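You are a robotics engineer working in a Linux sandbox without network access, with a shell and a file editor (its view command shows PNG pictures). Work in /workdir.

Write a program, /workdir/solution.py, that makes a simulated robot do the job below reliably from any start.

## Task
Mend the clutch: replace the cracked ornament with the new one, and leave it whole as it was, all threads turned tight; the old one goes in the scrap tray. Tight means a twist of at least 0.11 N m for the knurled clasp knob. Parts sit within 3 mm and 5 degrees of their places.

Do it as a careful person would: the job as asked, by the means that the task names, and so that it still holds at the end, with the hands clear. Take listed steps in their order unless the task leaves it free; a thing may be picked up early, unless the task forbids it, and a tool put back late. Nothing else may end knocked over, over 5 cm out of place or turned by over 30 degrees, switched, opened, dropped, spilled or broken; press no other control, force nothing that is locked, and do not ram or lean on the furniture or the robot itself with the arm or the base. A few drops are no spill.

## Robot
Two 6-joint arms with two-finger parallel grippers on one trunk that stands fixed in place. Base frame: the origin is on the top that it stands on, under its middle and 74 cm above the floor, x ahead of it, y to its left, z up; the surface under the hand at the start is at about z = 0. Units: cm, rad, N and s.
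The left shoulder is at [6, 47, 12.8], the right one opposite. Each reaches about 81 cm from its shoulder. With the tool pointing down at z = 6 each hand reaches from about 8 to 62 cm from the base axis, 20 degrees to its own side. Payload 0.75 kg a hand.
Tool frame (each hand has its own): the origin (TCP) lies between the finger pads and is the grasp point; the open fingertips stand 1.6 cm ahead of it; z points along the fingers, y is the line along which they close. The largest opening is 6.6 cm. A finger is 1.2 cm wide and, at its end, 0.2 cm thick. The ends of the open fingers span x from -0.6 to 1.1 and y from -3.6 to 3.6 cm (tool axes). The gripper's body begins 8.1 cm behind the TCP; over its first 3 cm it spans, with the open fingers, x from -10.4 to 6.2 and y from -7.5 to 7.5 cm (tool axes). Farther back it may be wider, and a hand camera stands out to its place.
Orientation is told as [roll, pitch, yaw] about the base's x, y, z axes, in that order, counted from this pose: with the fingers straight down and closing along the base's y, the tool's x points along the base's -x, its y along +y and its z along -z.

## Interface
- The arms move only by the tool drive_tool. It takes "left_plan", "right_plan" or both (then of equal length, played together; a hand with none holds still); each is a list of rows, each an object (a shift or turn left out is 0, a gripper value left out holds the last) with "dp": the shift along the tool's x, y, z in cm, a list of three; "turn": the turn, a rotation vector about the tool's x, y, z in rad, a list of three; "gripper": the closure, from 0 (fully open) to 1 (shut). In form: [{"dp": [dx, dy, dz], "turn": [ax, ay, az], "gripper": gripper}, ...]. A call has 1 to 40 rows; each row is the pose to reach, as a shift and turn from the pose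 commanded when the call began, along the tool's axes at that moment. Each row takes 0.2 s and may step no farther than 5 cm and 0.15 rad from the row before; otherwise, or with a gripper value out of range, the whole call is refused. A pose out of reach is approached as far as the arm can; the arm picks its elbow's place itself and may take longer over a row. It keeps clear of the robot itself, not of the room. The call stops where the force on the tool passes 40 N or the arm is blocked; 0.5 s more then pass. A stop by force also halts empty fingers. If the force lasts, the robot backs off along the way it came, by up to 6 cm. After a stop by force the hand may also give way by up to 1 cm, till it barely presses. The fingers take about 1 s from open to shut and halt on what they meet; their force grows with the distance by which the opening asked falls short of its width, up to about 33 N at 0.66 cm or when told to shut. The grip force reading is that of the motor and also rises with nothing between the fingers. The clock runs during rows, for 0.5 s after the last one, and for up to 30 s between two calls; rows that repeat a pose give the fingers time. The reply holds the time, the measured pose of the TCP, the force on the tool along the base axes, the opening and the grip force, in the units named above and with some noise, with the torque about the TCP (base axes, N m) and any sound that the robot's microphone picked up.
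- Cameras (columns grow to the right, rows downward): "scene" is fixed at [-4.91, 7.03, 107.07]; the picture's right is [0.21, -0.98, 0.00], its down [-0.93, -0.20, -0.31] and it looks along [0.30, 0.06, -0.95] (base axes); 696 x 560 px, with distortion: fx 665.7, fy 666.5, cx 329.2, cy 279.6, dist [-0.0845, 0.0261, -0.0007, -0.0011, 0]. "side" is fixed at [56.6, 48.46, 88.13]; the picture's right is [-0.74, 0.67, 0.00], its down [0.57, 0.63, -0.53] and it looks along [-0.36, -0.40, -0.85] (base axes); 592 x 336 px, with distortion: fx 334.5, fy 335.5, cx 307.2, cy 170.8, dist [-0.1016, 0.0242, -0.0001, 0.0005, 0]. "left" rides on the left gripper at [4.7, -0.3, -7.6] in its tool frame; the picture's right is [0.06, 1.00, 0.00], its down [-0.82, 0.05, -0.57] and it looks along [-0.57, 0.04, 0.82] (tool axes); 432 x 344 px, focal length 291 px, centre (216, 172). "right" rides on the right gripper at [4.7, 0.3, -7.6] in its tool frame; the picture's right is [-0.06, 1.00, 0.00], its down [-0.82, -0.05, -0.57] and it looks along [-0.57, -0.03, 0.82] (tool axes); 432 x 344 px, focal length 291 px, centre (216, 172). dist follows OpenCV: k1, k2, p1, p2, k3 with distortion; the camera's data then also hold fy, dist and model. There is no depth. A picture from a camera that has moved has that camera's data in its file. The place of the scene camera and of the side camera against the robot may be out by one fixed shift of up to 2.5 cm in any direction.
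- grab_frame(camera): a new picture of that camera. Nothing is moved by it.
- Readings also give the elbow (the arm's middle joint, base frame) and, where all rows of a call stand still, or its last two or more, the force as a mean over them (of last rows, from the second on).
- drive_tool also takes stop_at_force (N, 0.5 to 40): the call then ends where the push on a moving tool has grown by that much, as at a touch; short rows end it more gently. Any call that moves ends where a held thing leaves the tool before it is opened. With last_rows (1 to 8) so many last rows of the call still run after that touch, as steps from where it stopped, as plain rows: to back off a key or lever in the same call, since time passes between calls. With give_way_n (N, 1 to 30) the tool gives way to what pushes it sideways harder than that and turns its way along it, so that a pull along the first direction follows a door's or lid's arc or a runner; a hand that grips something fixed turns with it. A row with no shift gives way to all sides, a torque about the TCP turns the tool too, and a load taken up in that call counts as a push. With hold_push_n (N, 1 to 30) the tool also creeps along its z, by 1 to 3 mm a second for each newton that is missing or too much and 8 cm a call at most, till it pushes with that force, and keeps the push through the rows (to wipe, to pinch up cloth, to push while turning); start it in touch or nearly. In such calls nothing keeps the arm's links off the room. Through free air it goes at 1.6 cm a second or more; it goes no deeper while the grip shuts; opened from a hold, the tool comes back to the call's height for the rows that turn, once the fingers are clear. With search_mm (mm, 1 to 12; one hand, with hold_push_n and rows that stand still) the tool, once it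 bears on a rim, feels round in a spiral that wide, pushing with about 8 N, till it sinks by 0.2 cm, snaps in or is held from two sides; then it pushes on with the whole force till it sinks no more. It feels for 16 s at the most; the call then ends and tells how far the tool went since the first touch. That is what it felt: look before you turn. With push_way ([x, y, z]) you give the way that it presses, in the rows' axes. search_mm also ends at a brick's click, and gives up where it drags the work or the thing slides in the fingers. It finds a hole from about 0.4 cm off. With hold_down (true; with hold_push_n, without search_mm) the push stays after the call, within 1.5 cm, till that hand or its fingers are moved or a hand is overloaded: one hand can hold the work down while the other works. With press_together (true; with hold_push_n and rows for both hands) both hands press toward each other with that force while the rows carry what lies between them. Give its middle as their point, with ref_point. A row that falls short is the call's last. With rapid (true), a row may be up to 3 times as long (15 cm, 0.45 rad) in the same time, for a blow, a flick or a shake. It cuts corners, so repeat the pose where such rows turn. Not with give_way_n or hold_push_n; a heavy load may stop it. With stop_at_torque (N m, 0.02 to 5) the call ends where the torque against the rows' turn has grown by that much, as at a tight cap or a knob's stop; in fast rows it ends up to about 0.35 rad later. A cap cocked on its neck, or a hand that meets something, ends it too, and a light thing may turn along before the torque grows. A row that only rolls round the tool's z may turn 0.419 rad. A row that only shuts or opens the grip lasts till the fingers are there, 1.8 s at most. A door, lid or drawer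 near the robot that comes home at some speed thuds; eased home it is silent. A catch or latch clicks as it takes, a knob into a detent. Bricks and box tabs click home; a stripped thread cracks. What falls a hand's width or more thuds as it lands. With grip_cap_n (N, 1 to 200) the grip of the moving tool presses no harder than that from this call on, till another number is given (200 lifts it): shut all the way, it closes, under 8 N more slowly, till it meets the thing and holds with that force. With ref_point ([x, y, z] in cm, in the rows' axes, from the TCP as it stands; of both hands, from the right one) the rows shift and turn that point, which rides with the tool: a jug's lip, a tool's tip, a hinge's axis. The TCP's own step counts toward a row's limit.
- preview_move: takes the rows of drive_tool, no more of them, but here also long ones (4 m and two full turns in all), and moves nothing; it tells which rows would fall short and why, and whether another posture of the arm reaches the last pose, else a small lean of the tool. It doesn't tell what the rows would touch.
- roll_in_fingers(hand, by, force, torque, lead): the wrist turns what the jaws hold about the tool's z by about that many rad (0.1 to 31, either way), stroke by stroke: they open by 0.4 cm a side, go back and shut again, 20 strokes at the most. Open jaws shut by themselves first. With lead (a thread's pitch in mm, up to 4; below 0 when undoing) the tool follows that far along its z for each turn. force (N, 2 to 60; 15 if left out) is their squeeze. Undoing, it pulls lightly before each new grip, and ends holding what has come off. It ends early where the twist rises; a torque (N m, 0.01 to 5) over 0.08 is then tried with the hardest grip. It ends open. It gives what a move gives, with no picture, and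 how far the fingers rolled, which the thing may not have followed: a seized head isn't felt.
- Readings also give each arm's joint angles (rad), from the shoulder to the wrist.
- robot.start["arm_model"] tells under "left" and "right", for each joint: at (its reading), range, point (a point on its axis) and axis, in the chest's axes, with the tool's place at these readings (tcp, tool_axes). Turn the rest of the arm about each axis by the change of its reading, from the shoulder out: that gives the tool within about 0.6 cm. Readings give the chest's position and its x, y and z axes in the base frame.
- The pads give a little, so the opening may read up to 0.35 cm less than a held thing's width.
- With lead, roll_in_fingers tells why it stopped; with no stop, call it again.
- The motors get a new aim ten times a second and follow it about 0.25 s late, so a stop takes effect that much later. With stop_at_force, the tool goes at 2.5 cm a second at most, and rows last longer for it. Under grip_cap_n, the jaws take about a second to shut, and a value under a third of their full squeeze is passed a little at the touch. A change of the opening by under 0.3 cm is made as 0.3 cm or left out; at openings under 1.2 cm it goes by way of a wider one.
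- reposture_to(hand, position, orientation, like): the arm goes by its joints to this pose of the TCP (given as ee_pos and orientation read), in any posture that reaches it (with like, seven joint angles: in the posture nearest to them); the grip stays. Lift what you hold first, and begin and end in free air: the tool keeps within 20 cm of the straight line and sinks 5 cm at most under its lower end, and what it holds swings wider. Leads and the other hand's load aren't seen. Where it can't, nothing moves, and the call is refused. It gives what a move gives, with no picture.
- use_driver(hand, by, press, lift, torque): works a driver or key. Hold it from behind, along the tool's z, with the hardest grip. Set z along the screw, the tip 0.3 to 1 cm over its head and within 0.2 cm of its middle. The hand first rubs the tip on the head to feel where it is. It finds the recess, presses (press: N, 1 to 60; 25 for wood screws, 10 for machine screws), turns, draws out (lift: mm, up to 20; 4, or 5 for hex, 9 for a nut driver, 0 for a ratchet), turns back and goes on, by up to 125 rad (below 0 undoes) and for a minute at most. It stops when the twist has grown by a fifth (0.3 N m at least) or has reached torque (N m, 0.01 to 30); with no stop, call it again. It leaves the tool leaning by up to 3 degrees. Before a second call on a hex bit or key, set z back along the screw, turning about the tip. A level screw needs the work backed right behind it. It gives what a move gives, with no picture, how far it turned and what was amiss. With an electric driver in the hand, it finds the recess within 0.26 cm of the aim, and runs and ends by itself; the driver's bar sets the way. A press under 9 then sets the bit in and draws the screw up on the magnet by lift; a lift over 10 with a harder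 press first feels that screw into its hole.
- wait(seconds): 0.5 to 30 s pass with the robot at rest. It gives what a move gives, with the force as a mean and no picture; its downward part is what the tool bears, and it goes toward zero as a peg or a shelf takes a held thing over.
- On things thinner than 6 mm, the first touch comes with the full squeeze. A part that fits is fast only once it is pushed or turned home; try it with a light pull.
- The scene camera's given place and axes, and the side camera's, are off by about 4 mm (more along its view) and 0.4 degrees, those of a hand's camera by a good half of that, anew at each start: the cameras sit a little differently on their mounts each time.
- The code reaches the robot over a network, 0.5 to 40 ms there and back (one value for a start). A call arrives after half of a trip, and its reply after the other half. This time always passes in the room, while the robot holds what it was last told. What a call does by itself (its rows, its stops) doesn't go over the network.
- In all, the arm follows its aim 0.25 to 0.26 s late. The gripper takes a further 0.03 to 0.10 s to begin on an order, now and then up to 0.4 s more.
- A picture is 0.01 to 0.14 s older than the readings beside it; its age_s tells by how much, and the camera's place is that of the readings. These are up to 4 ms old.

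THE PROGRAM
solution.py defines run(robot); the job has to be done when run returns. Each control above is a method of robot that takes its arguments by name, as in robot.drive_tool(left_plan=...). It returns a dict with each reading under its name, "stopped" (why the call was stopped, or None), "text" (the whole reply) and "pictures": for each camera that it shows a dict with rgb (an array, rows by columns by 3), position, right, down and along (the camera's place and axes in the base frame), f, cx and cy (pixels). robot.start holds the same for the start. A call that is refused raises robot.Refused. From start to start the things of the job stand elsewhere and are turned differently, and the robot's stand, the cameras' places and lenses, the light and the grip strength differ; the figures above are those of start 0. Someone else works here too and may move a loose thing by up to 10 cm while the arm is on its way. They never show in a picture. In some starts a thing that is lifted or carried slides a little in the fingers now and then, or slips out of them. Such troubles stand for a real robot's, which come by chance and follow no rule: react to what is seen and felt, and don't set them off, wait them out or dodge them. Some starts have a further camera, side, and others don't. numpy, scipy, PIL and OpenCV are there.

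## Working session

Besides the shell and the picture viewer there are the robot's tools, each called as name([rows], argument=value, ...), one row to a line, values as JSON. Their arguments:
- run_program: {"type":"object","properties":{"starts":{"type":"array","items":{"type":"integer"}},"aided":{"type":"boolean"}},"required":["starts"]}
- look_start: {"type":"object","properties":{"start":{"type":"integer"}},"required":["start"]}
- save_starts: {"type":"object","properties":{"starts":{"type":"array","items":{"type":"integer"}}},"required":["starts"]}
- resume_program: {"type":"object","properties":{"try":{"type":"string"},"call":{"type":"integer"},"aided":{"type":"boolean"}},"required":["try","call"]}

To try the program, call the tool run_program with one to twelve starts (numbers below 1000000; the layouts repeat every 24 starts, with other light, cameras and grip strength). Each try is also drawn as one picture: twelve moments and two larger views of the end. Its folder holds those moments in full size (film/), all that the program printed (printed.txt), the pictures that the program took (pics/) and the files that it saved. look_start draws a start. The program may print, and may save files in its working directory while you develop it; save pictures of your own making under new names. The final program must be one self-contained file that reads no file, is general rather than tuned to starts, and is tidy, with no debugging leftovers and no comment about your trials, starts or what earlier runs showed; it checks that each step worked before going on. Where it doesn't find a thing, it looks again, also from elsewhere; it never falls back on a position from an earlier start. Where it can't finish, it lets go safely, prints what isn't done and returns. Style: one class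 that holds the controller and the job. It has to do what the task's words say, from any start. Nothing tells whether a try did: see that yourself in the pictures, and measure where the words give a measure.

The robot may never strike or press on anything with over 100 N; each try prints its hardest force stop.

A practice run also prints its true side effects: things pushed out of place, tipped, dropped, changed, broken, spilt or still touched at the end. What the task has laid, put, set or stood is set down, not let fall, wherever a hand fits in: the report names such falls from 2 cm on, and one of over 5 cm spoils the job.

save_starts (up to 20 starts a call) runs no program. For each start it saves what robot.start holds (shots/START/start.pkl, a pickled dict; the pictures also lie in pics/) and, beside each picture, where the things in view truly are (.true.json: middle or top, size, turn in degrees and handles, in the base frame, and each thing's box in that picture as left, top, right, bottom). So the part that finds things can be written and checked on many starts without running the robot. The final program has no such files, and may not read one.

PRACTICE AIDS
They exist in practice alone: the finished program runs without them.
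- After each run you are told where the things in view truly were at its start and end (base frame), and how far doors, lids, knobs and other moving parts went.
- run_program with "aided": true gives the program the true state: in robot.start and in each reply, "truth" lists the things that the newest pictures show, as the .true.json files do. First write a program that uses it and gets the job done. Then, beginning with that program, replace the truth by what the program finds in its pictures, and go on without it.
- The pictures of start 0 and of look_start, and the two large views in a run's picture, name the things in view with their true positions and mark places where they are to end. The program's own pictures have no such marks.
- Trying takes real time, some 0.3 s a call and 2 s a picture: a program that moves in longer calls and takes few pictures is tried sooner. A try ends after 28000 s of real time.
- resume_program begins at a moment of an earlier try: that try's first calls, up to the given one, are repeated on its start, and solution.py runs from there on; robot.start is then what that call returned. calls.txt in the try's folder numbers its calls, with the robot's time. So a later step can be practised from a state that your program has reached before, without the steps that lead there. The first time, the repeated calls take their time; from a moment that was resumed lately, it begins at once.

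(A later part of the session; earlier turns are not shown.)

```bash
cd /workdir; ls; cat src/mk.sh; wc -l src/main.py; sed -n 1,330p src/main.py
```

```text
__pycache__
dev
pics
runs
shots
solution.py
src
start0
#!/bin/bash
# usage: mk.sh [experiment file]
cd /workdir/src; cat main.py debug.py $1 > ../solution.py; python3 -m py_compile ../solution.py && echo built
1437 src/main.py
"""Replace the cracked ornament on a box clutch and screw its clasp knob back on.

Units are cm, rad and N; poses are 4 x 4 matrices. The joint readings are only roughly true, so
each arm is calibrated on pictures of the clutch and then steered by what its own camera sees.
"""
from itertools import cycle, product
from types import SimpleNamespace

import cv2
import numpy as np
from numpy.linalg import inv, norm, solve
from scipy.linalg import block_diag
from scipy.ndimage import map_coordinates, maximum_filter
from scipy.spatial import KDTree
from scipy.spatial.transform import Rotation

# The clutch, in its own frame: x along it, z up its stud, the origin on the plate at the stud's foot.
PLATE_HEIGHT, PLATE_X, PLATE_Y = 12.1, 2.452, 1.326
HALF_LENGTH, HALF_WIDTH, TOP, FILLET = 8.426, 2.365, -0.52, 0.738
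TOP_STRIPES = ((-1.015, 0.345), (1.261, 1.837))
SIDE_STRIPES = ((-1.839, 1), (-3.122, -1), (-6.792, 1))
STUD_LENGTH, THREAD_LENGTH, PITCH = 2.7, 0.5, 0.08
THREAD_ANGLE = 2 * np.pi * THREAD_LENGTH / PITCH
TIGHT, AMPLY_TIGHT = 0.15, 0.22
TRAY_HALF, TRAY_FLOOR, TRAY_RIM = (7.0, 5.5), 0.4, 2.5

# The loose parts are solids of revolution, 2 cm high: (radius, height) about their middles.
HALF_HEIGHT = 1.0
ORNAMENT_PROFILE = [(0.8, -1.0), (1.55, -0.9), (1.78, -0.7), (1.84, -0.5), (1.85, -0.21), (1.81, 0.13),
                    (1.64, 0.44), (1.39, 0.7), (0.95, 0.87), (0.4, 0.96)]
STONE_RINGS = ((1.846, -0.623), (1.907, -0.223), (1.859, 0.137), (1.662, 0.441), (1.38, 0.695))
STONE_STEP = np.pi / 6
WAIST = (0, 0, -0.38)
KNOB_PROFILE = [(0.85, -1.03), (1.26, -0.85), (1.26, 0.09), (1.05, 0.38), (0.8, 0.6), (0.45, 0.77), (0.01, 0.83)]

# The gripper, in the tool frame: the outline of a shut finger as the camera sees it, and boxes round the hand.
FINGER = np.array([(0.955, 1.7, -0.1), (0.895, 0, 1.51), (-0.142, 0, 1.52), (-0.806, 0, -2.43),
                   (-1.4, 0, -6), (-1.4, 9, -6), (1, 9, -1.2), (1, 2.9, -1.2)])
HAND_BOXES = (((-0.6, -3.7, 0.0), (1.1, 3.7, 1.6)), ((-1.2, -5.5, -4.0), (1.5, 5.5, -1.5)),
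              ((-3.0, -7.5, -12.0), (3.0, 7.5, -7.0)), ((-10.4, -2.8, -14.0), (6.2, 2.8, -8.1)))
FULL_OPENING = 6.6
TRAVEL_HEIGHT = 20.5
WRIST_ROLL = 2.6
JOINT_RANGES = np.array([(-3.05, 3.05), (-1.8, 1.22), (0.2, 3.1), (-1.25, 1.25), (0.3, 2.2), (-3.05, 3.05)])
LEANS = (0, 0.15, 0.3, 0.45, 0.6, -0.3)
LOWEST_LEANS = (-0.78, 0.95)

# Colours, as ranges of log(green / red), log(blue / green) and log(brightness), less those of the table.
TABLE_TINT = (-0.185, -0.32, 5.0)
COLOURS = {
    'pink': ((-2.0, 0.38, -1.3), (-0.32, 1.4, 1.2)),
    'red': ((-2.0, -0.2, -1.6), (-0.37, 0.35, 1.2)),
    'turquoise': ((0.63, 0.02, -1.4), (3.0, 0.55, 1.2)),
    'teal': ((0.25, 0.02, -1.1), (0.63, 0.4, 1.2)),
    'gold': ((-0.47, -3.0, -1.3), (0.14, -0.3, 1.2)),
    'wood': ((-0.15, -0.2, -1.1), (0.15, 0.11, 1.2)),
    'paper': ((0.02, 0.13, -0.42), (0.25, 0.38, 1.2)),
}


# ---------------------------------------------------------------------------------- geometry

def pose(shift=(0, 0, 0), turn=(0, 0, 0)):
    """The pose with this position and rotation vector."""
    result = np.eye(4)
    result[:3, :3] = cv2.Rodrigues(np.array(turn, float))[0]
    result[:3, 3] = shift
    return result


def nudged(frame, change):
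    """A pose after a shift and a turn along its own axes."""
    return frame @ pose(change[:3], change[3:])


def raised(frame, height):
    return pose((0, 0, height)) @ frame


def turn_of(frame):
    return Rotation.from_matrix(frame[:3, :3]).as_rotvec()


def apply(frame, points):
    return np.asarray(points, float) @ frame[:3, :3].T + frame[:3, 3]


def spread(shift, turn):
    """The covariance of a pose with these standard deviations."""
    return np.diag(np.r_[np.broadcast_to(shift, 3), np.broadcast_to(turn, 3)] ** 2)


def hand_pose(point, yaw, lean, held=(0, 0, 0)):
    """The tool pose that has `held` at `point`, pointing down and by `lean` toward `yaw`."""
    return pose(point, (0, 0, yaw)) @ pose(turn=(0, np.pi - lean, 0)) @ pose(-np.array(held))


def box_distance(points, frame, half_size):
    """The signed distance of points from a box."""
    beyond = abs(apply(inv(frame), points)) - half_size
    return norm(np.maximum(beyond, 0), axis=-1) + np.minimum(beyond.max(-1), 0)


def chain(arm, angles):
    """The tool pose at these joint angles, and each joint's axis and a point on it."""
    frame, axes, points = arm.chest, [], []
    for axis, point, angle in zip(arm.axes, arm.points, angles - arm.zero):
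        axes.append(frame[:3, :3] @ axis)
        points.append(apply(frame, point))
        step = pose(turn=axis * angle)
        step[:3, 3] = point - step[:3, :3] @ point
        frame = frame @ step
    return frame @ arm.tool, np.array(axes), np.array(points)


def forward(arm, angles):
    return chain(arm, angles)[0]


def inverse(arm, target, angles):
    """The joint angles near `angles` that bring the tool closest to the pose `target`."""
    for _ in range(20):
        frame, axes, points = chain(arm, angles)
        miss = np.r_[(target - frame)[:3, 3] / 30, turn_of(target @ inv(frame))]
        if norm(miss) < 1e-5:
            break
        slope = np.hstack([np.cross(axes, frame[:3, 3] - points) / 30, axes])
        step = solve(slope @ slope.T + 1e-4 * np.eye(6), slope @ miss)
        angles = angles + step / max(1, 2 * abs(step).max())
    return angles


def bearing(arm, point):
    """The direction in which the arm reaches out to a point."""
    return np.arctan2(point[1] - arm.points[0][1], point[0] - arm.points[0][0])


def slack(arm, angles):
    """How far the joints stay from the ends of their useful ranges."""
    return ((angles - arm.offsets - JOINT_RANGES.T).T * (1, -1)).min()


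def posture(arm, target):
    """Joint angles for the pose `target`, well clear of the arm's limits, or None."""
    waist = -bearing(arm, target[:3, 3])
    roll = np.angle(np.exp(1j * (np.arctan2(-target[0, 1], target[1, 1]) + waist)))
    angles = inverse(arm, target, np.array([waist, 0.2, 1.4, 0, 1.5, roll]))
    return angles if slack(arm, angles) > 0.15 and abs(forward(arm, angles) - target).max() < 0.01 else None


def line(arm, start, end, step):
    """Joint angles along a straight tool path, along which the last joint turns evenly."""
    first, last = (forward(arm, np.r_[angles[:5], 0]) for angles in (start, end))
    shift, turn = (last - first)[:3, 3], turn_of(inv(first) @ last)
    count = int(max(norm(shift) / step, (norm(turn) + abs(end[5] - start[5])) / 0.13)) + 1
    path = []
    for share in np.arange(1, count) / count:
        guess = start + share * (end - start)
        angles = inverse(arm, pose(share * shift) @ first @ pose(turn=share * turn), np.r_[guess[:5], 0])
        path.append(angles + np.r_[np.zeros(5), guess[5]])
    return path + [end]


# ------------------------------------------------------------------------------------ vision

def camera_pose(picture):
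    frame = pose(picture['position'])
    axes = np.column_stack([picture[key] for key in ('right', 'down', 'along')])
    frame[:3, :3] = Rotation.from_matrix(axes).as_matrix()
    return frame


def project(picture, points):
    """Pixels of points that are given in the camera's frame."""
    x, y = np.moveaxis(np.clip(points[..., :2] / np.maximum(points[..., 2:], 0.01), -1.4, 1.4), -1, 0)
    if 'dist' in picture:
        k1, k2, p1, p2, k3 = picture['dist']
        r2 = x * x + y * y
        gain = 1 + r2 * (k1 + r2 * (k2 + r2 * k3))
        x, y = (x * gain + 2 * p1 * x * y + p2 * (r2 + 2 * x * x),
                y * gain + 2 * p2 * x * y + p1 * (r2 + 2 * y * y))
    return np.stack([picture['cx'] - 0.5 + picture['f'] * x,
                     picture['cy'] - 0.5 + picture.get('fy', picture['f']) * y], axis=-1)


def sample(image, pixels):
    return map_coordinates(image, [pixels[..., 1], pixels[..., 0]], order=1, mode='nearest')


def channels(picture):
    """Red, green and blue, lightly smoothed."""
    return np.moveaxis(cv2.GaussianBlur(picture['rgb'].astype(np.float32), (0, 0), 0.7), -1, 0)


def overhead(picture, camera, centre, reach, cell):
    """The picture redrawn as a map of the level plane through `centre`."""
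    count = int(reach / cell)
    ticks = np.arange(-count, count + 1) * cell
    points = np.dstack(np.meshgrid(ticks, ticks, 0)) + centre
    pixels = project(picture, apply(inv(camera), points)).astype(np.float32)
    red, green, blue = (np.log(cv2.remap(channel, pixels, None, cv2.INTER_LINEAR) + 8)
                        for channel in channels(picture))
    tints = np.dstack([green - red, blue - green, np.max([red, green, blue], axis=0)]) - TABLE_TINT
    view = SimpleNamespace(points=points, tints=tints, cell=cell, eye=camera[:3, 3])
    table = tints[coloured(view, 'wood') > 0]
    if len(table) > 1000:
        tints -= np.median(table, axis=0)
    return view


def coloured(view, colour):
    low, high = COLOURS[colour]
    return ((view.tints >= low) & (view.tints <= high)).all(-1).astype(np.uint8)


def disc(view, radius):
    return cv2.getStructuringElement(cv2.MORPH_ELLIPSE, (2 * round(radius / view.cell) + 1,) * 2)


def printed(view):
    """Where the map shows paper, or a picture on it."""
    paper = cv2.morphologyEx(coloured(view, 'paper'), cv2.MORPH_OPEN, disc(view, 0.6))
    return cv2.morphologyEx(paper, cv2.MORPH_CLOSE, disc(view, 4)) & (1 - coloured(view, 'wood'))


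def patches(view, part, expected=np.inf):
    """Middles of the patches that may be a part on the table or in the tray, the largest first.

    A patch with the wrong surroundings is taken for a picture, unless the part is expected just there.
    """
    mask = cv2.morphologyEx(coloured(view, part.colour), cv2.MORPH_CLOSE, disc(view, 0.6))
    count, labels, stats, _ = cv2.connectedComponentsWithStats(mask)
    sizes, found = stats[:, cv2.CC_STAT_AREA] * (view.cell / part.width) ** 2, []
    paper, ground = coloured(view, 'paper'), coloured(view, 'wood') | coloured(view, 'red')
    for label in sorted(range(1, count), key=lambda label: -sizes[label]):
        if 0.3 < sizes[label] < 1.6:
            middle = view.points[labels == label].mean(0)
            radius = norm(view.points - middle, axis=-1) / part.width
            inside, around = radius < 0.4, abs(radius - 1) < 0.3
            grounded = paper[around].mean() < 0.2 and ground[around].mean() > 0.3
            if mask[inside].mean() > 0.6 and (grounded or norm(middle - expected) < 2.5):
                found.append(middle)
    return np.reshape(found, (-1, 3))


def match(view, evidence, shape, reach, yaws):
    """The score and level pose at which the pattern `shape(x, y)` fits the map of evidence best."""
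    count = int(reach / view.cell)
    x, y = np.meshgrid(*[np.arange(-count, count + 1) * view.cell] * 2)
    best = (-np.inf, None)
    for yaw in yaws:
        pattern = shape(x * np.cos(yaw) + y * np.sin(yaw), y * np.cos(yaw) - x * np.sin(yaw))
        scores = cv2.matchTemplate(evidence.astype(np.float32), pattern.astype(np.float32), cv2.TM_CCORR)
        _, score, _, (column, row) = cv2.minMaxLoc(scores / abs(pattern).sum())
        if score > best[0]:
            best = score, pose(view.points[row + count, column + count], (0, 0, yaw))
    return best


def clutch_pattern(x, y):
    """The clutch from above: positive where it is pink, negative where it is not."""
    pink = (abs(x) < HALF_LENGTH) & (abs(y) < HALF_WIDTH) & ((abs(x) > PLATE_X) | (abs(y) > 1.9))
    for low, high in TOP_STRIPES:
        pink &= (y < low) | (y > high)
    return 2.0 * pink - ((abs(x) < HALF_LENGTH + 1.2) & (abs(y) < HALF_WIDTH + 0.5))


def tray_pattern(x, y):
    beyond = np.maximum(abs(x) - TRAY_HALF[0], abs(y) - TRAY_HALF[1])
    return 2.0 * (beyond < 0) - (beyond < 2)


def clutch_on(view, yaws=np.arange(0, 2 * np.pi, np.pi / 36), least=0.45):
    """The clutch's pose on a map at the height of its top, or None."""
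    evidence = (2.0 * (coloured(view, 'pink') > printed(view)) - 1) * (view.tints[..., 2] > -0.9)
    score, frame = match(view, evidence, clutch_pattern, 10, yaws)
    return raised(frame, -TOP) if score > least else None


def tray_on(view):
    """The pose of the tray's floor on a map at the height of its rim, or None."""
    evidence = 1.0 * coloured(view, 'red') - coloured(view, 'wood')
    score, frame = match(view, evidence, tray_pattern, 11, np.arange(0, np.pi, np.pi / 24))
    return raised(frame, TRAY_FLOOR - TRAY_RIM) if score > 0.45 else None


def edge(start, end, inward, count):
    """Points on a straight edge, as rows of [point, direction along it, direction inward]."""
    start, end = np.array(start, float), np.array(end, float)
    return np.array([[start + step * (end - start), end - start, inward]
                     for step in (np.arange(count) + 0.5) / count])


def grazing(centre, eye, side):
    """In a plane: the outward normal where a ray from `eye` grazes a fillet round `centre`."""
    way = np.subtract(eye, centre)
    angle = np.arctan2(way[1], way[0]) - side * np.arccos(min(FILLET / norm(way), 1))
    return np.array([np.cos(angle), np.sin(angle)])


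def clutch_edges(eye):
    """The borders of the clutch's pink cloth as seen from `eye`, but for those its parts may hide."""
    rows = []
    for side in (-1, 1):
        for stripe in TOP_STRIPES:
            for y, way in zip(stripe, (-1, 1)):
                rows.append(edge((side * 2.9, y, TOP), (side * 7.5, y, TOP), (0, way, 0), 12))
        y, z = side * PLATE_Y, TOP * (side * eye[1] > PLATE_Y)
        rows.append(edge((-2.25, y, z), (2.25, y, z), (0, side, 0), 14))
        x, z = side * PLATE_X, TOP * (side * eye[0] > PLATE_X)
        rows.append(edge((x, 0.5, z), (x, 1.2, z), (side, 0, 0), 4))
        if side * eye[1] < HALF_WIDTH - 0.3:
            centre = (side * (HALF_WIDTH - FILLET), TOP - FILLET)
            normal = grazing(centre, eye[1:], side)
            y, z = centre + FILLET * normal
            rows.append(edge((-7.6, y, z), (7.6, y, z), (0, *-normal), 30))
        if side * eye[0] < HALF_LENGTH - 0.3:
            centre = (side * (HALF_LENGTH - FILLET), TOP - FILLET)
            normal = grazing(centre, eye[::2], side)
            x, z = centre + FILLET * normal
            for low, high in ((-1.8, -1.2), (0.5, 1.2)):
                rows.append(edge((x, low, z), (x, high, z), (-normal[0], 0, -normal[1]), 4))
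        if abs(eye[1]) > HALF_WIDTH + 2 and side * eye[0] < HALF_LENGTH - 1:
            near = np.sign(eye[1])
            centre = (side * (HALF_LENGTH - FILLET), near * (HALF_WIDTH - FILLET))
            normal = grazing(centre, eye[:2], side * near)
            x, y = centre + FILLET * normal
            rows.append(edge((x, y, -3.4), (x, y, -6.4), (*-normal, 0), 6))
    for z, way in SIDE_STRIPES[:2]:
        if -eye[1] - HALF_WIDTH > 0.15 * (eye[2] - z):
```

```bash
cd /workdir; sed -n 330,760p src/main.py
```

```text
        if -eye[1] - HALF_WIDTH > 0.15 * (eye[2] - z):
            rows.append(edge((-7.5, -HALF_WIDTH, z), (7.5, -HALF_WIDTH, z), (0, 0, way), 24))
    rows = np.concatenate(rows)
    return rows[~hidden(rows[:, 0], eye, (0, 0, 1), (2.15, 2.15, 1.45))
                & ~hidden(rows[:, 0], eye, (0, 0, 3), (1.6, 1.6, 1.4))]


def hidden(points, eye, centre, radii):
    """Which points an ellipsoid hides from `eye`."""
    start, way = (points - centre) / radii, (eye - points) / radii
    share = np.clip(-(start * way).sum(1) / (way * way).sum(1), 0, 1)
    return norm(start + share[:, None] * way, axis=1) < 1


def circle(count):
    angles = np.linspace(0, 2 * np.pi, count, endpoint=False)
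    return np.column_stack([np.cos(angles), np.sin(angles), 0 * angles])


def part_edges(part, eye):
    """The outline of a loose part as seen from `eye`, with the mouth of its bore if it has one."""
    ring = circle(96)
    points = np.concatenate([ring * radius + (0, 0, z) for radius, z in part.profile])
    rays = Rotation.align_vectors([(0, 0, 1)], [eye])[0].apply(eye - points)
    flat = (100 * rays[:, :2] / rays[:, 2:]).astype(np.float32)
    hull = cv2.convexHull(flat, returnPoints=False).ravel()
    hull = np.r_[hull, hull[0]]
    lengths = np.r_[0, np.cumsum(norm(np.diff(flat[hull], axis=0), axis=1))]
    steps = np.linspace(0, lengths[-1], 80, endpoint=False)
    outline = np.column_stack([np.interp(steps, lengths, column) for column in points[hull].T])
    rows = [np.stack([outline, np.roll(outline, 1, 0) - np.roll(outline, -1, 0), -outline], axis=1)]
    if part.bore and abs(eye[2]) > 0.3 * norm(eye):
        mouth, end = circle(16), (0, 0, np.sign(eye[2]) * HALF_HEIGHT)
        rows.append(np.stack([mouth * part.bore + end, np.roll(mouth, 4, 0), mouth], axis=1))
    return np.concatenate(rows)


def hole_contrast(picture, frame):
    """How much darker than its rim the middle of the knob's underside looks, for this pose in the camera."""
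    middles = np.concatenate([circle(12) * radius for radius in (0, 0.12, 0.24)]) - (0, 0, HALF_HEIGHT)
    inner, outer = (sample(channels(picture)[0], project(picture, apply(frame, middles[:, None] + circle(12) * radius)))
                    for radius in (0.1, 0.5))
    return (np.percentile(outer, 20, axis=1) / (inner.mean(1) + 5)).max()


def finger(side, opening):
    return (FINGER + (0, opening / 2, 0)) * (1, side, 1)


def finger_edges(_eye):
    """The outline of the two open fingertips."""
    rows = []
    for side in (-1, 1):
        outer, near, far, back = finger(side, FULL_OPENING)[:4]
        rows += [edge(near, outer, (-1, 0, 0), 10), edge(near, far, (0, side, 0), 10),
                 edge(far, back, (1, 0, 0), 14)]
    return np.concatenate(rows)


def refine(misses, x, prior, width):
    """Parameters near x that make `misses(x)` small, outliers aside, and their covariance."""
    information, miss = inv(prior), misses(x)
    slope = np.column_stack([misses(x + step) - miss for step in np.eye(len(x)) * 1e-5]) / 1e-5
    for _ in range(4):
        weighted = slope.T / (1 + (4 * miss / width) ** 2) / (0.3 * width) ** 2
        curvature = information + weighted @ slope
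        x = x - solve(curvature, information @ x + weighted @ miss)
        miss = misses(x)
    return SimpleNamespace(x=x, covariance=inv(curvature), miss=miss)


def fit_edges(picture, image, model, place, prior, widths, start=None, usable=None):
    """Fit the parameters x of `place(x)`, a thing's pose in the camera, to the edges in `image`.

    `model(eye)` lists the edges seen from a point, and `image` rises toward their inside. `prior`
    is the covariance of x about zero; `widths` are the search ranges in pixels, round by round.
    """
    fit = SimpleNamespace(x=np.zeros(len(prior)) if start is None else start)
    for width in widths:
        frame = place(fit.x)
        points, along, inward = model(inv(frame)[:3, 3]).transpose(1, 0, 2)
        pixels, ahead, inside = (project(picture, apply(frame, points + 1e-3 * way)) for way in (0, along, inward))
        normals = (ahead - pixels)[:, ::-1] * (1, -1)
        normals *= (np.sign(((inside - pixels) * normals).sum(1)) / (norm(normals, axis=1) + 1e-12))[:, None]
        offsets = np.arange(-width - 1, width + 1.1, 0.5)
        profiles = sample(image, pixels[:, None] + offsets[:, None] * normals[:, None])
        slopes = profiles[:, 2:] - profiles[:, :-2]
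        peaks = slopes[:, 1:-1].argmax(1) + 1
        before, peak, after = (slopes[np.arange(len(peaks)), peaks + k] for k in (-1, 0, 1))
        finer = 0.25 * (before - after) / np.minimum(before + after - 2 * peak, -1e-9)
        shifts = offsets[peaks + 1] + np.clip(finer, -0.5, 0.5)
        found = pixels + shifts[:, None] * normals
        seen = ((pixels > 3) & (pixels < np.array(image.shape[::-1]) - 4)).all(1)
        if usable is not None:
            seen &= usable(apply(frame, points), found)
        good = seen & (peak > 1) & (abs(shifts) < width)
        fit = refine(lambda x: ((project(picture, apply(place(x), points)) - found) * normals).sum(1)[good],
                     fit.x, prior, width)
    fit.hits = int((abs(fit.miss) < 0.8).sum())
    fit.share = fit.hits / max(seen.sum(), 1)
    return fit


def stones(eye):
    """The middles of those stones of an ornament that face `eye`."""
    radius, height = np.repeat(STONE_RINGS, 12, axis=0).T
    angle = np.arange(len(radius)) * STONE_STEP
    points = np.column_stack([radius * np.cos(angle), radius * np.sin(angle), height])
    normals = points * (1, 1, 2.4) + (0, 0, 0.5)
    return points[((eye - points) * normals).sum(1) > 0.3 * norm(eye - points, axis=1) * norm(normals, axis=1)]


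def specks(image, radius):
    """The pixels, to a fraction, at which the image has a dark speck of about this radius."""
    response = cv2.GaussianBlur(image, (0, 0), 1.8 * radius) - cv2.GaussianBlur(image, (0, 0), 0.6 * radius)
    peaks = (response == maximum_filter(response, 5)) & (response > 0.5)
    pixels = np.argwhere(peaks[1:-1, 1:-1])[:, ::-1] + 1.0
    before, peak, after = (sample(response, pixels[:, None] + step * np.eye(2)) for step in (-1, 0, 1))
    return pixels + 0.5 * (before - after) / np.minimum(before + after - 2 * peak, -1e-9)


def fit_stones(picture, image, place, prior, starts):
    """Like fit_edges, for the stones of an ornament, from the most promising of several starts."""
    found = KDTree(specks(image, max(0.075 * picture['f'] / norm(place(starts[0])[:3, 3]), 0.8)))

    def pair(x):
        frame = place(x)
        points = stones(inv(frame)[:3, 3])
        return points, *found.query(project(picture, apply(frame, points)))

    fits = []
    for start in sorted(starts, key=lambda x: np.minimum(pair(x)[1], 6).mean())[:12]:
        fit = SimpleNamespace(x=start)
        for width in (6, 4, 2.5, 1.5, 1.5):
            points, gaps, nearest = pair(fit.x)
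            points, pixels = points[gaps < width], found.data[nearest[gaps < width]]
            fit = refine(lambda x: (project(picture, apply(place(x), points)) - pixels).ravel(), fit.x, prior, width)
        gaps = pair(fit.x)[1]
        fit.hits, fit.share = np.exp(-0.5 * gaps ** 2 / 0.6 ** 2).sum(), (gaps < 0.8).mean()
        fits.append(fit)
    return max(fits, key=lambda fit: fit.hits)


# ------------------------------------------------------------------------------------- robot

class ClutchMender:
    """The controller of both arms, and the job. A step that fails raises RuntimeError."""

    def __init__(self, robot):
        self.robot = robot
        self.reading = robot.start
        self.arms = [self.make_arm(name) for name in ('left', 'right')]
        self.cameras = [name for name in ('scene', 'side') if name in robot.start['pictures']]
        self.skew = np.zeros(3)
        self.clutch = self.tray = self.table = None
        ends = [pose((0, 0, HALF_HEIGHT)), pose((0, 0, 0.9), (np.pi, 0, 0))]
        sides = [pose((0, 0, 1.25), (0, 0, turn * np.pi / 4)) @ pose(turn=(0, 1.48, 0)) for turn in range(8)]
        ornament = dict(profile=ORNAMENT_PROFILE, width=3.6, bore=0.33, grip=(0.2, 0, 0.95), seat=1.0, rests=ends)
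        self.old = SimpleNamespace(name='cracked ornament', colour='teal', **ornament)
        self.new = SimpleNamespace(name='new ornament', colour='turquoise', **ornament)
        self.knob = SimpleNamespace(name='knob', colour='gold', profile=KNOB_PROFILE, width=2.45, bore=0,
                                    grip=(0.1, 0, 0.85), seat=3.0, rests=ends + sides)
        for part in (self.old, self.new, self.knob):
            part.place, part.turns = None, cycle((0, 0.8, -0.8))
        self.undone = 0.0
        self.hand_points = np.concatenate([
            list(product(*(np.linspace(a, b, int((b - a) / 2) + 2) for a, b in zip(low, high))))
            for low, high in HAND_BOXES])

    def make_arm(self, name):
        start = self.robot.start
        model = start['arm_model'][name]
        joints = [index for index, axis in enumerate(model['axis']) if any(axis)]
        axes, points, zero = (np.array(model[key], float)[joints] for key in ('axis', 'point', 'at'))
        signs = np.where((1, 0, 0, 1, 0, 1), -np.sign(axes[0, 2]), 1)  # the arms are mirror images
        arm = SimpleNamespace(
            name=name, joints=joints, signs=signs, axes=axes * (signs / norm(axes, axis=1))[:, None],
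            points=points, zero=zero * signs, chest=pose(start['chest position']),
            tool=pose(model['tcp'], turn_of(np.transpose(model['tool_axes']))),
            offsets=np.zeros(6), stuck=np.zeros(2), clutch=None, doubt=None, floor=0.0,
            part=None, held=None, gripped=None, on_stud=False)
        arm.command = self.angles(arm)
        arm.mount = inv(arm.chest @ arm.tool) @ camera_pose(start['pictures'][name])
        arm.home = posture(arm, hand_pose((28, 0.96 * points[0][1], 28), 0, 0))
        return arm

    # Readings

    def angles(self, arm):
        return np.array(self.reading[arm.name + '_joint angles'])[arm.joints] * arm.signs

    def tool(self, arm):
        """Where the tool truly is, as far as the calibration tells."""
        return forward(arm, self.angles(arm) + arm.offsets)

    def opening(self, arm):
        return self.reading[arm.name + '_opening']

    def load(self, arm):
        """The upward push on the tool, the arm's own friction included."""
        return self.reading[arm.name + '_contact_force'][2]

    def twist(self, arm):
        """The torque against tightening, the wrist's own friction included."""
        return -self.tool(arm)[:3, 2] @ self.reading[arm.name + '_moment']

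    def grab(self, camera):
        return self.robot.grab_frame(camera=camera)['pictures'][camera]

    def holds(self, arm, part):
        return -1.1 < self.opening(arm) - part.width < 0.5 and self.reading[arm.name + '_grasp_force'] > 3

    def foot(self, arm):
        """The middle of the held part's underside, in the clutch's frame."""
        return apply(inv(arm.clutch) @ self.tool(arm) @ arm.held, (0, 0, -HALF_HEIGHT))

    # Moving

    def drive(self, arm, rows, **options):
        """Play rows; tells whether they ran to their end."""
        try:
            self.reading = self.robot.drive_tool(**{arm.name + '_plan': rows}, **options)
        except self.robot.Refused as refusal:
            raise RuntimeError(f'a move was refused: {refusal}') from refusal
        if self.reading['stopped']:
            arm.command = self.angles(arm)
        elif any('out of reach' in key for key in self.reading):
            arm.command = self.angles(arm)
            raise RuntimeError(f'the {arm.name} arm fell short')
        if arm.part and not self.holds(arm, arm.part):
            part, arm.part = arm.part, None
            part.place = (self.tool(arm) @ arm.held)[:3, 3] * (1, 1, 0)
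            raise RuntimeError(f'the {part.name} slipped out of the fingers')
        return not self.reading['stopped']

    def follow(self, arm, command, step=3.0):
        """Take the commanded pose in a straight line to that of these joint angles."""
        path = line(arm, arm.command, command, step)
        for first in range(0, len(path), 20):
            origin = inv(forward(arm, arm.command))
            frames = [origin @ forward(arm, angles) for angles in path[first:first + 20]]
            arm.command = path[first:first + 20][-1]
            rows = [{'dp': frame[:3, 3].tolist(), 'turn': turn_of(frame).tolist()} for frame in frames]
            if not self.drive(arm, rows + rows[-1:] * (len(rows) > 2)):
                raise RuntimeError(f'the {arm.name} arm was stopped: {self.reading["stopped"]}')

    def move(self, arm, goal, step=3.0):
        """Go to true joint angles, allowing for the sag that the arm has now."""
        self.follow(arm, goal - arm.offsets + np.clip(arm.command - self.angles(arm), -0.08, 0.08), step)

    def shift(self, arm, rise, aside=(0, 0)):
        """Move the commanded pose truly up or down, and sideways."""
        angles = self.angles(arm) + arm.offsets
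        self.follow(arm, arm.command + inverse(arm, pose((*aside, rise)) @ self.tool(arm), angles) - angles, 1.0)

    def settle(self, arm, target, tolerance=0.18):
        """Go to a nearby pose, and work off what sag and friction leave of the way."""
        goal = inverse(arm, target, self.angles(arm) + arm.offsets)
        stuck = np.zeros(6, bool)
        for _ in range(9):
            miss = inv(target) @ self.tool(arm)
            if norm(miss[:3, 3]) < tolerance and norm(turn_of(miss)[:2]) < tolerance / 15:
                return
            before = self.angles(arm)
            self.move(arm, goal + stuck * np.clip(goal - arm.offsets - before, -0.003, 0.003), 1.5)
            stuck = abs(self.angles(arm) - before) < 0.001
        if norm((self.tool(arm) - target)[:3, 3]) > 1:
            raise RuntimeError(f'the {arm.name} arm does not get to its place')

    def steer(self, arm, point, target, rise=0.0):
        """Move up or down a little, and a point of the tool toward the z axis of `target`.

        Only the waist and the wrist steer: they have the least friction, and the other joints
        stay ready to go on as they came.
        """
        fine, before = [0, 4], self.angles(arm)
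        frame, axes, points = chain(arm, before + arm.offsets)
        slope = np.cross(axes[fine], apply(frame, point) - points[fine]) @ target[:3, :2]
        error = -solve(slope.T, apply(inv(target) @ frame, point)[:2])
        change = inverse(arm, raised(frame, rise), before + arm.offsets) - before - arm.offsets
        change[fine] += 0.8 * error + arm.stuck * np.clip(error / 2, -0.002, 0.002)
        self.follow(arm, arm.command + change)
        arm.stuck = abs(self.angles(arm) - before)[fine] < 0.001

    def centre(self, arm, point, target, tolerance):
        """Bring a point of the tool onto the z axis of `target`."""
        for count in range(12):
            if norm(apply(inv(target) @ self.tool(arm), point)[:2]) < tolerance * (1 + count / 10):
                break
            self.steer(arm, point, target)

    def slide(self, arm, point, target, height, tolerance=0.12, step=0.3):
        """Run a point of the tool along the z axis of `target` up or down to a height above it.

        Ends early, pressing lightly, where it meets something; tells whether it got to the height.
        """
        def level():
            return apply(inv(target) @ self.tool(arm), point)[2]

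        way = np.sign(height - level())
        pressed, firm = 0.0, 11.0
        while way * (height - level()) > 0.06:
            before = level()
            stride = min(step, max(way * (height - before), 0.12))
            if way < 0 and self.load(arm) > firm - 3:
                self.shift(arm, -stride)
            else:
                self.steer(arm, point, target, way * stride)
            gone = way * (level() - before)
            pressed += stride - gone
            if pressed > 1.6 or way < 0 and self.load(arm) > firm:
                self.shift(arm, -way * min(pressed, 2 * step) / 2)
                return False
            if gone > 0.5 * stride:
                pressed, firm = 0.0, np.clip(self.load(arm) + 5, 7.5, firm)
                self.centre(arm, point, target, tolerance)
        return True

    def roll(self, arm, angle, step=0.4, **options):
        """Roll the last joint to an angle, a lower one to tighten. Tells whether it got there."""
        turn = arm.command[5] - angle
        count = int(abs(turn) / step) + 1
        arm.command = np.r_[arm.command[:5], angle]
        return self.drive(arm, [{'turn': [0, 0, turn * row / count]} for row in range(1, count + 1)], **options)

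    def open_to(self, arm, width):
        arm.part = None
        self.drive(arm, [{'gripper': max(0.0, 1 - width / FULL_OPENING)}])

    def grasp(self, arm, part, frame):
        """Shut the fingers on a part that has this pose."""
        arm.held = arm.gripped = inv(self.tool(arm)) @ frame
        self.drive(arm, [{'gripper': 1.0}])
        if not self.holds(arm, part):
            raise RuntimeError(f'the fingers did not get hold of the {part.name}')
        arm.part, arm.on_stud = part, frame[2, 3] > PLATE_HEIGHT / 2

    # Planning

    def clearance(self, arm, angles):
        """The least distance of the hand and the forearm from what stands on the table."""
        frame, _, joints = chain(arm, angles)
        hand = apply(frame, self.hand_points)
        points = np.vstack([hand, np.linspace(joints[2], joints[4], 12)])
        gaps = [norm(points[:, :2], axis=1) - np.where(points[:, 2] < 9, 5.5, 2.5)]
        if self.table:
            gaps.append(np.maximum(self.look_up(self.table.from_paper, points), points[:, 2] - 27))
        if self.clutch is not None:
            gaps += [box_distance(points, raised(self.clutch, -6), (8.5, 2.4, 5.5)) + 0.5,
                     box_distance(points, raised(self.clutch, -10), (10.5, 4.5, 2)),
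                     box_distance(points, raised(self.clutch, 1), (1, 1, 2)) + 1.5]
        if self.tray is not None:
            walls = abs(box_distance(points, self.tray, (*TRAY_HALF, 50)))
            gaps.append(np.maximum(walls, points[:, 2] - arm.floor - TRAY_RIM + 0.5))
        for part in (self.knob, self.old, self.new):
            if part.place is not None and part is not arm.part and norm(apply(inv(frame), part.place)[:2]) > 2.2:
                gaps.append(norm(points - part.place, axis=1) - part.width / 2 + 0.6)
        return (np.min(gaps, axis=0) - np.where(np.arange(len(points)) < len(hand), 0, 3.5)).min()

    def look_up(self, layer, points):
        return sample(layer, (points[:, :2] - self.table.points[0, 0, :2]) / self.table.cell)

    def ease(self, arm, frame, rise):
        """How roomy and easy a tool pose is, and the way down to it from `rise` above."""
        high = posture(arm, raised(frame, rise))
        low = posture(arm, frame) if rise and high is not None else high
        gap = -np.inf if low is None else self.clearance(arm, low)
        return min(gap, 2.0) + 2 * min(high[2] - 0.75, 0) if gap > 0.2 else -np.inf

    def choose_yaw(self, arm, point, lean, held, rise=0.0, wish=lambda yaw: 0):
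        """The merit and yaw of the best way to have `held` at `point` and `rise` above it."""
        ahead = bearing(arm, point)
        return max((self.ease(arm, hand_pose(point, yaw, lean, held), rise) - 0.15 * abs(yaw - ahead)
                    - abs(lean) + wish(yaw), yaw) for yaw in ahead + np.arange(-2.4, 2.5, 0.3))

    def broadside(self, yaw):
        """A wish for the camera to face the clutch's long side, where it sees the most."""
        return -abs(self.clutch[:2, 0] @ (np.cos(yaw), np.sin(yaw)))

    def plan(self, part, places, arms, leans=LEANS):
        """The arm, the lean of its tool and a yaw for each place that suit the part best, or None."""
        best, highest = None, -np.inf
        for arm, lean in product(arms, leans):
            merits, yaws = zip(*(self.choose_yaw(arm, place, lean, part.grip, 4.5,
                                                 lambda yaw: self.broadside(yaw) * (place[2] > PLATE_HEIGHT))
                                 for place in places))
            merit = min(merits) + 0.1 * sum(merits)
            if merit > highest:
                best, highest = SimpleNamespace(arm=arm, lean=lean, yaws=yaws), merit
        return best

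    def grip_pose(self, arm, part, point, lean, held=None):
        """A good tool pose for having a part at a point."""
        plan = self.plan(part, [point], [arm], [lean])
        if not plan:
            raise RuntimeError(f'the {arm.name} hand has no room for the {part.name} there')
        return hand_pose(point, plan.yaws[0], lean, part.grip if held is None else held)

    def righting_grip(self, arm, part):
        """A tool pose for taking an overturned part, and the lean that then brings it nearest to standing."""
        heading, tilt = np.arctan2(part.rest[1, 2], part.rest[0, 2]), np.arccos(part.rest[2, 2])
        ways = [(heading, tilt), (heading + np.pi, -tilt), (heading + np.pi / 2, 0), (heading - np.pi / 2, 0)]
        if tilt > 2.3:
            ways = [(yaw, np.pi) for yaw in np.arange(0, 2 * np.pi, np.pi / 8)]
        choices = []
        for (yaw, turn), lean in product(ways, np.linspace(LOWEST_LEANS[0], 0.55, 8)):
            frame = hand_pose(apply(part.rest, WAIST), yaw, lean, (0.35, 0, 1.0))
            release = np.clip(lean + turn, *LOWEST_LEANS)
            merit = self.ease(arm, frame, 4.5) + 4 * min(abs(release - lean), abs(turn) - 0.2) - 0.5 * abs(lean)
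            choices.append((merit, frame, release))
        merit, frame, release = max(choices, key=lambda choice: choice[0])
        if merit == -np.inf:
            raise RuntimeError(f'the {arm.name} hand has no room to set the {part.name} upright')
        return frame, release

    def nearest(self, point):
        return min(self.arms, key=lambda arm: norm((point - arm.points[0])[:2]))

    def aloft(self, arm, angles):
        """The posture above this one from which the hand passes over everything."""
        frame = forward(arm, angles)
        frame = raised(frame, max(arm.floor + TRAVEL_HEIGHT - frame[2, 3], 0))
        heading = bearing(arm, frame[:3, 3])
        outward = Rotation.align_vectors([(np.cos(heading), np.sin(heading), -1)], [frame[:3, 2]])[0].as_rotvec()
        for share in np.linspace(0, 1, 9):
            target = nudged(frame, np.r_[0, 0, 0, share * outward @ frame[:3, :3]])
            high = inverse(arm, target, angles)
            if slack(arm, np.r_[high[:5], 0]) > 0.12 and abs(forward(arm, high) - target).max() < 0.01:
                return np.r_[high[:5], np.clip(high[5], -2.9, 2.9)]
        raise RuntimeError(f'the {arm.name} arm cannot rise here')
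```

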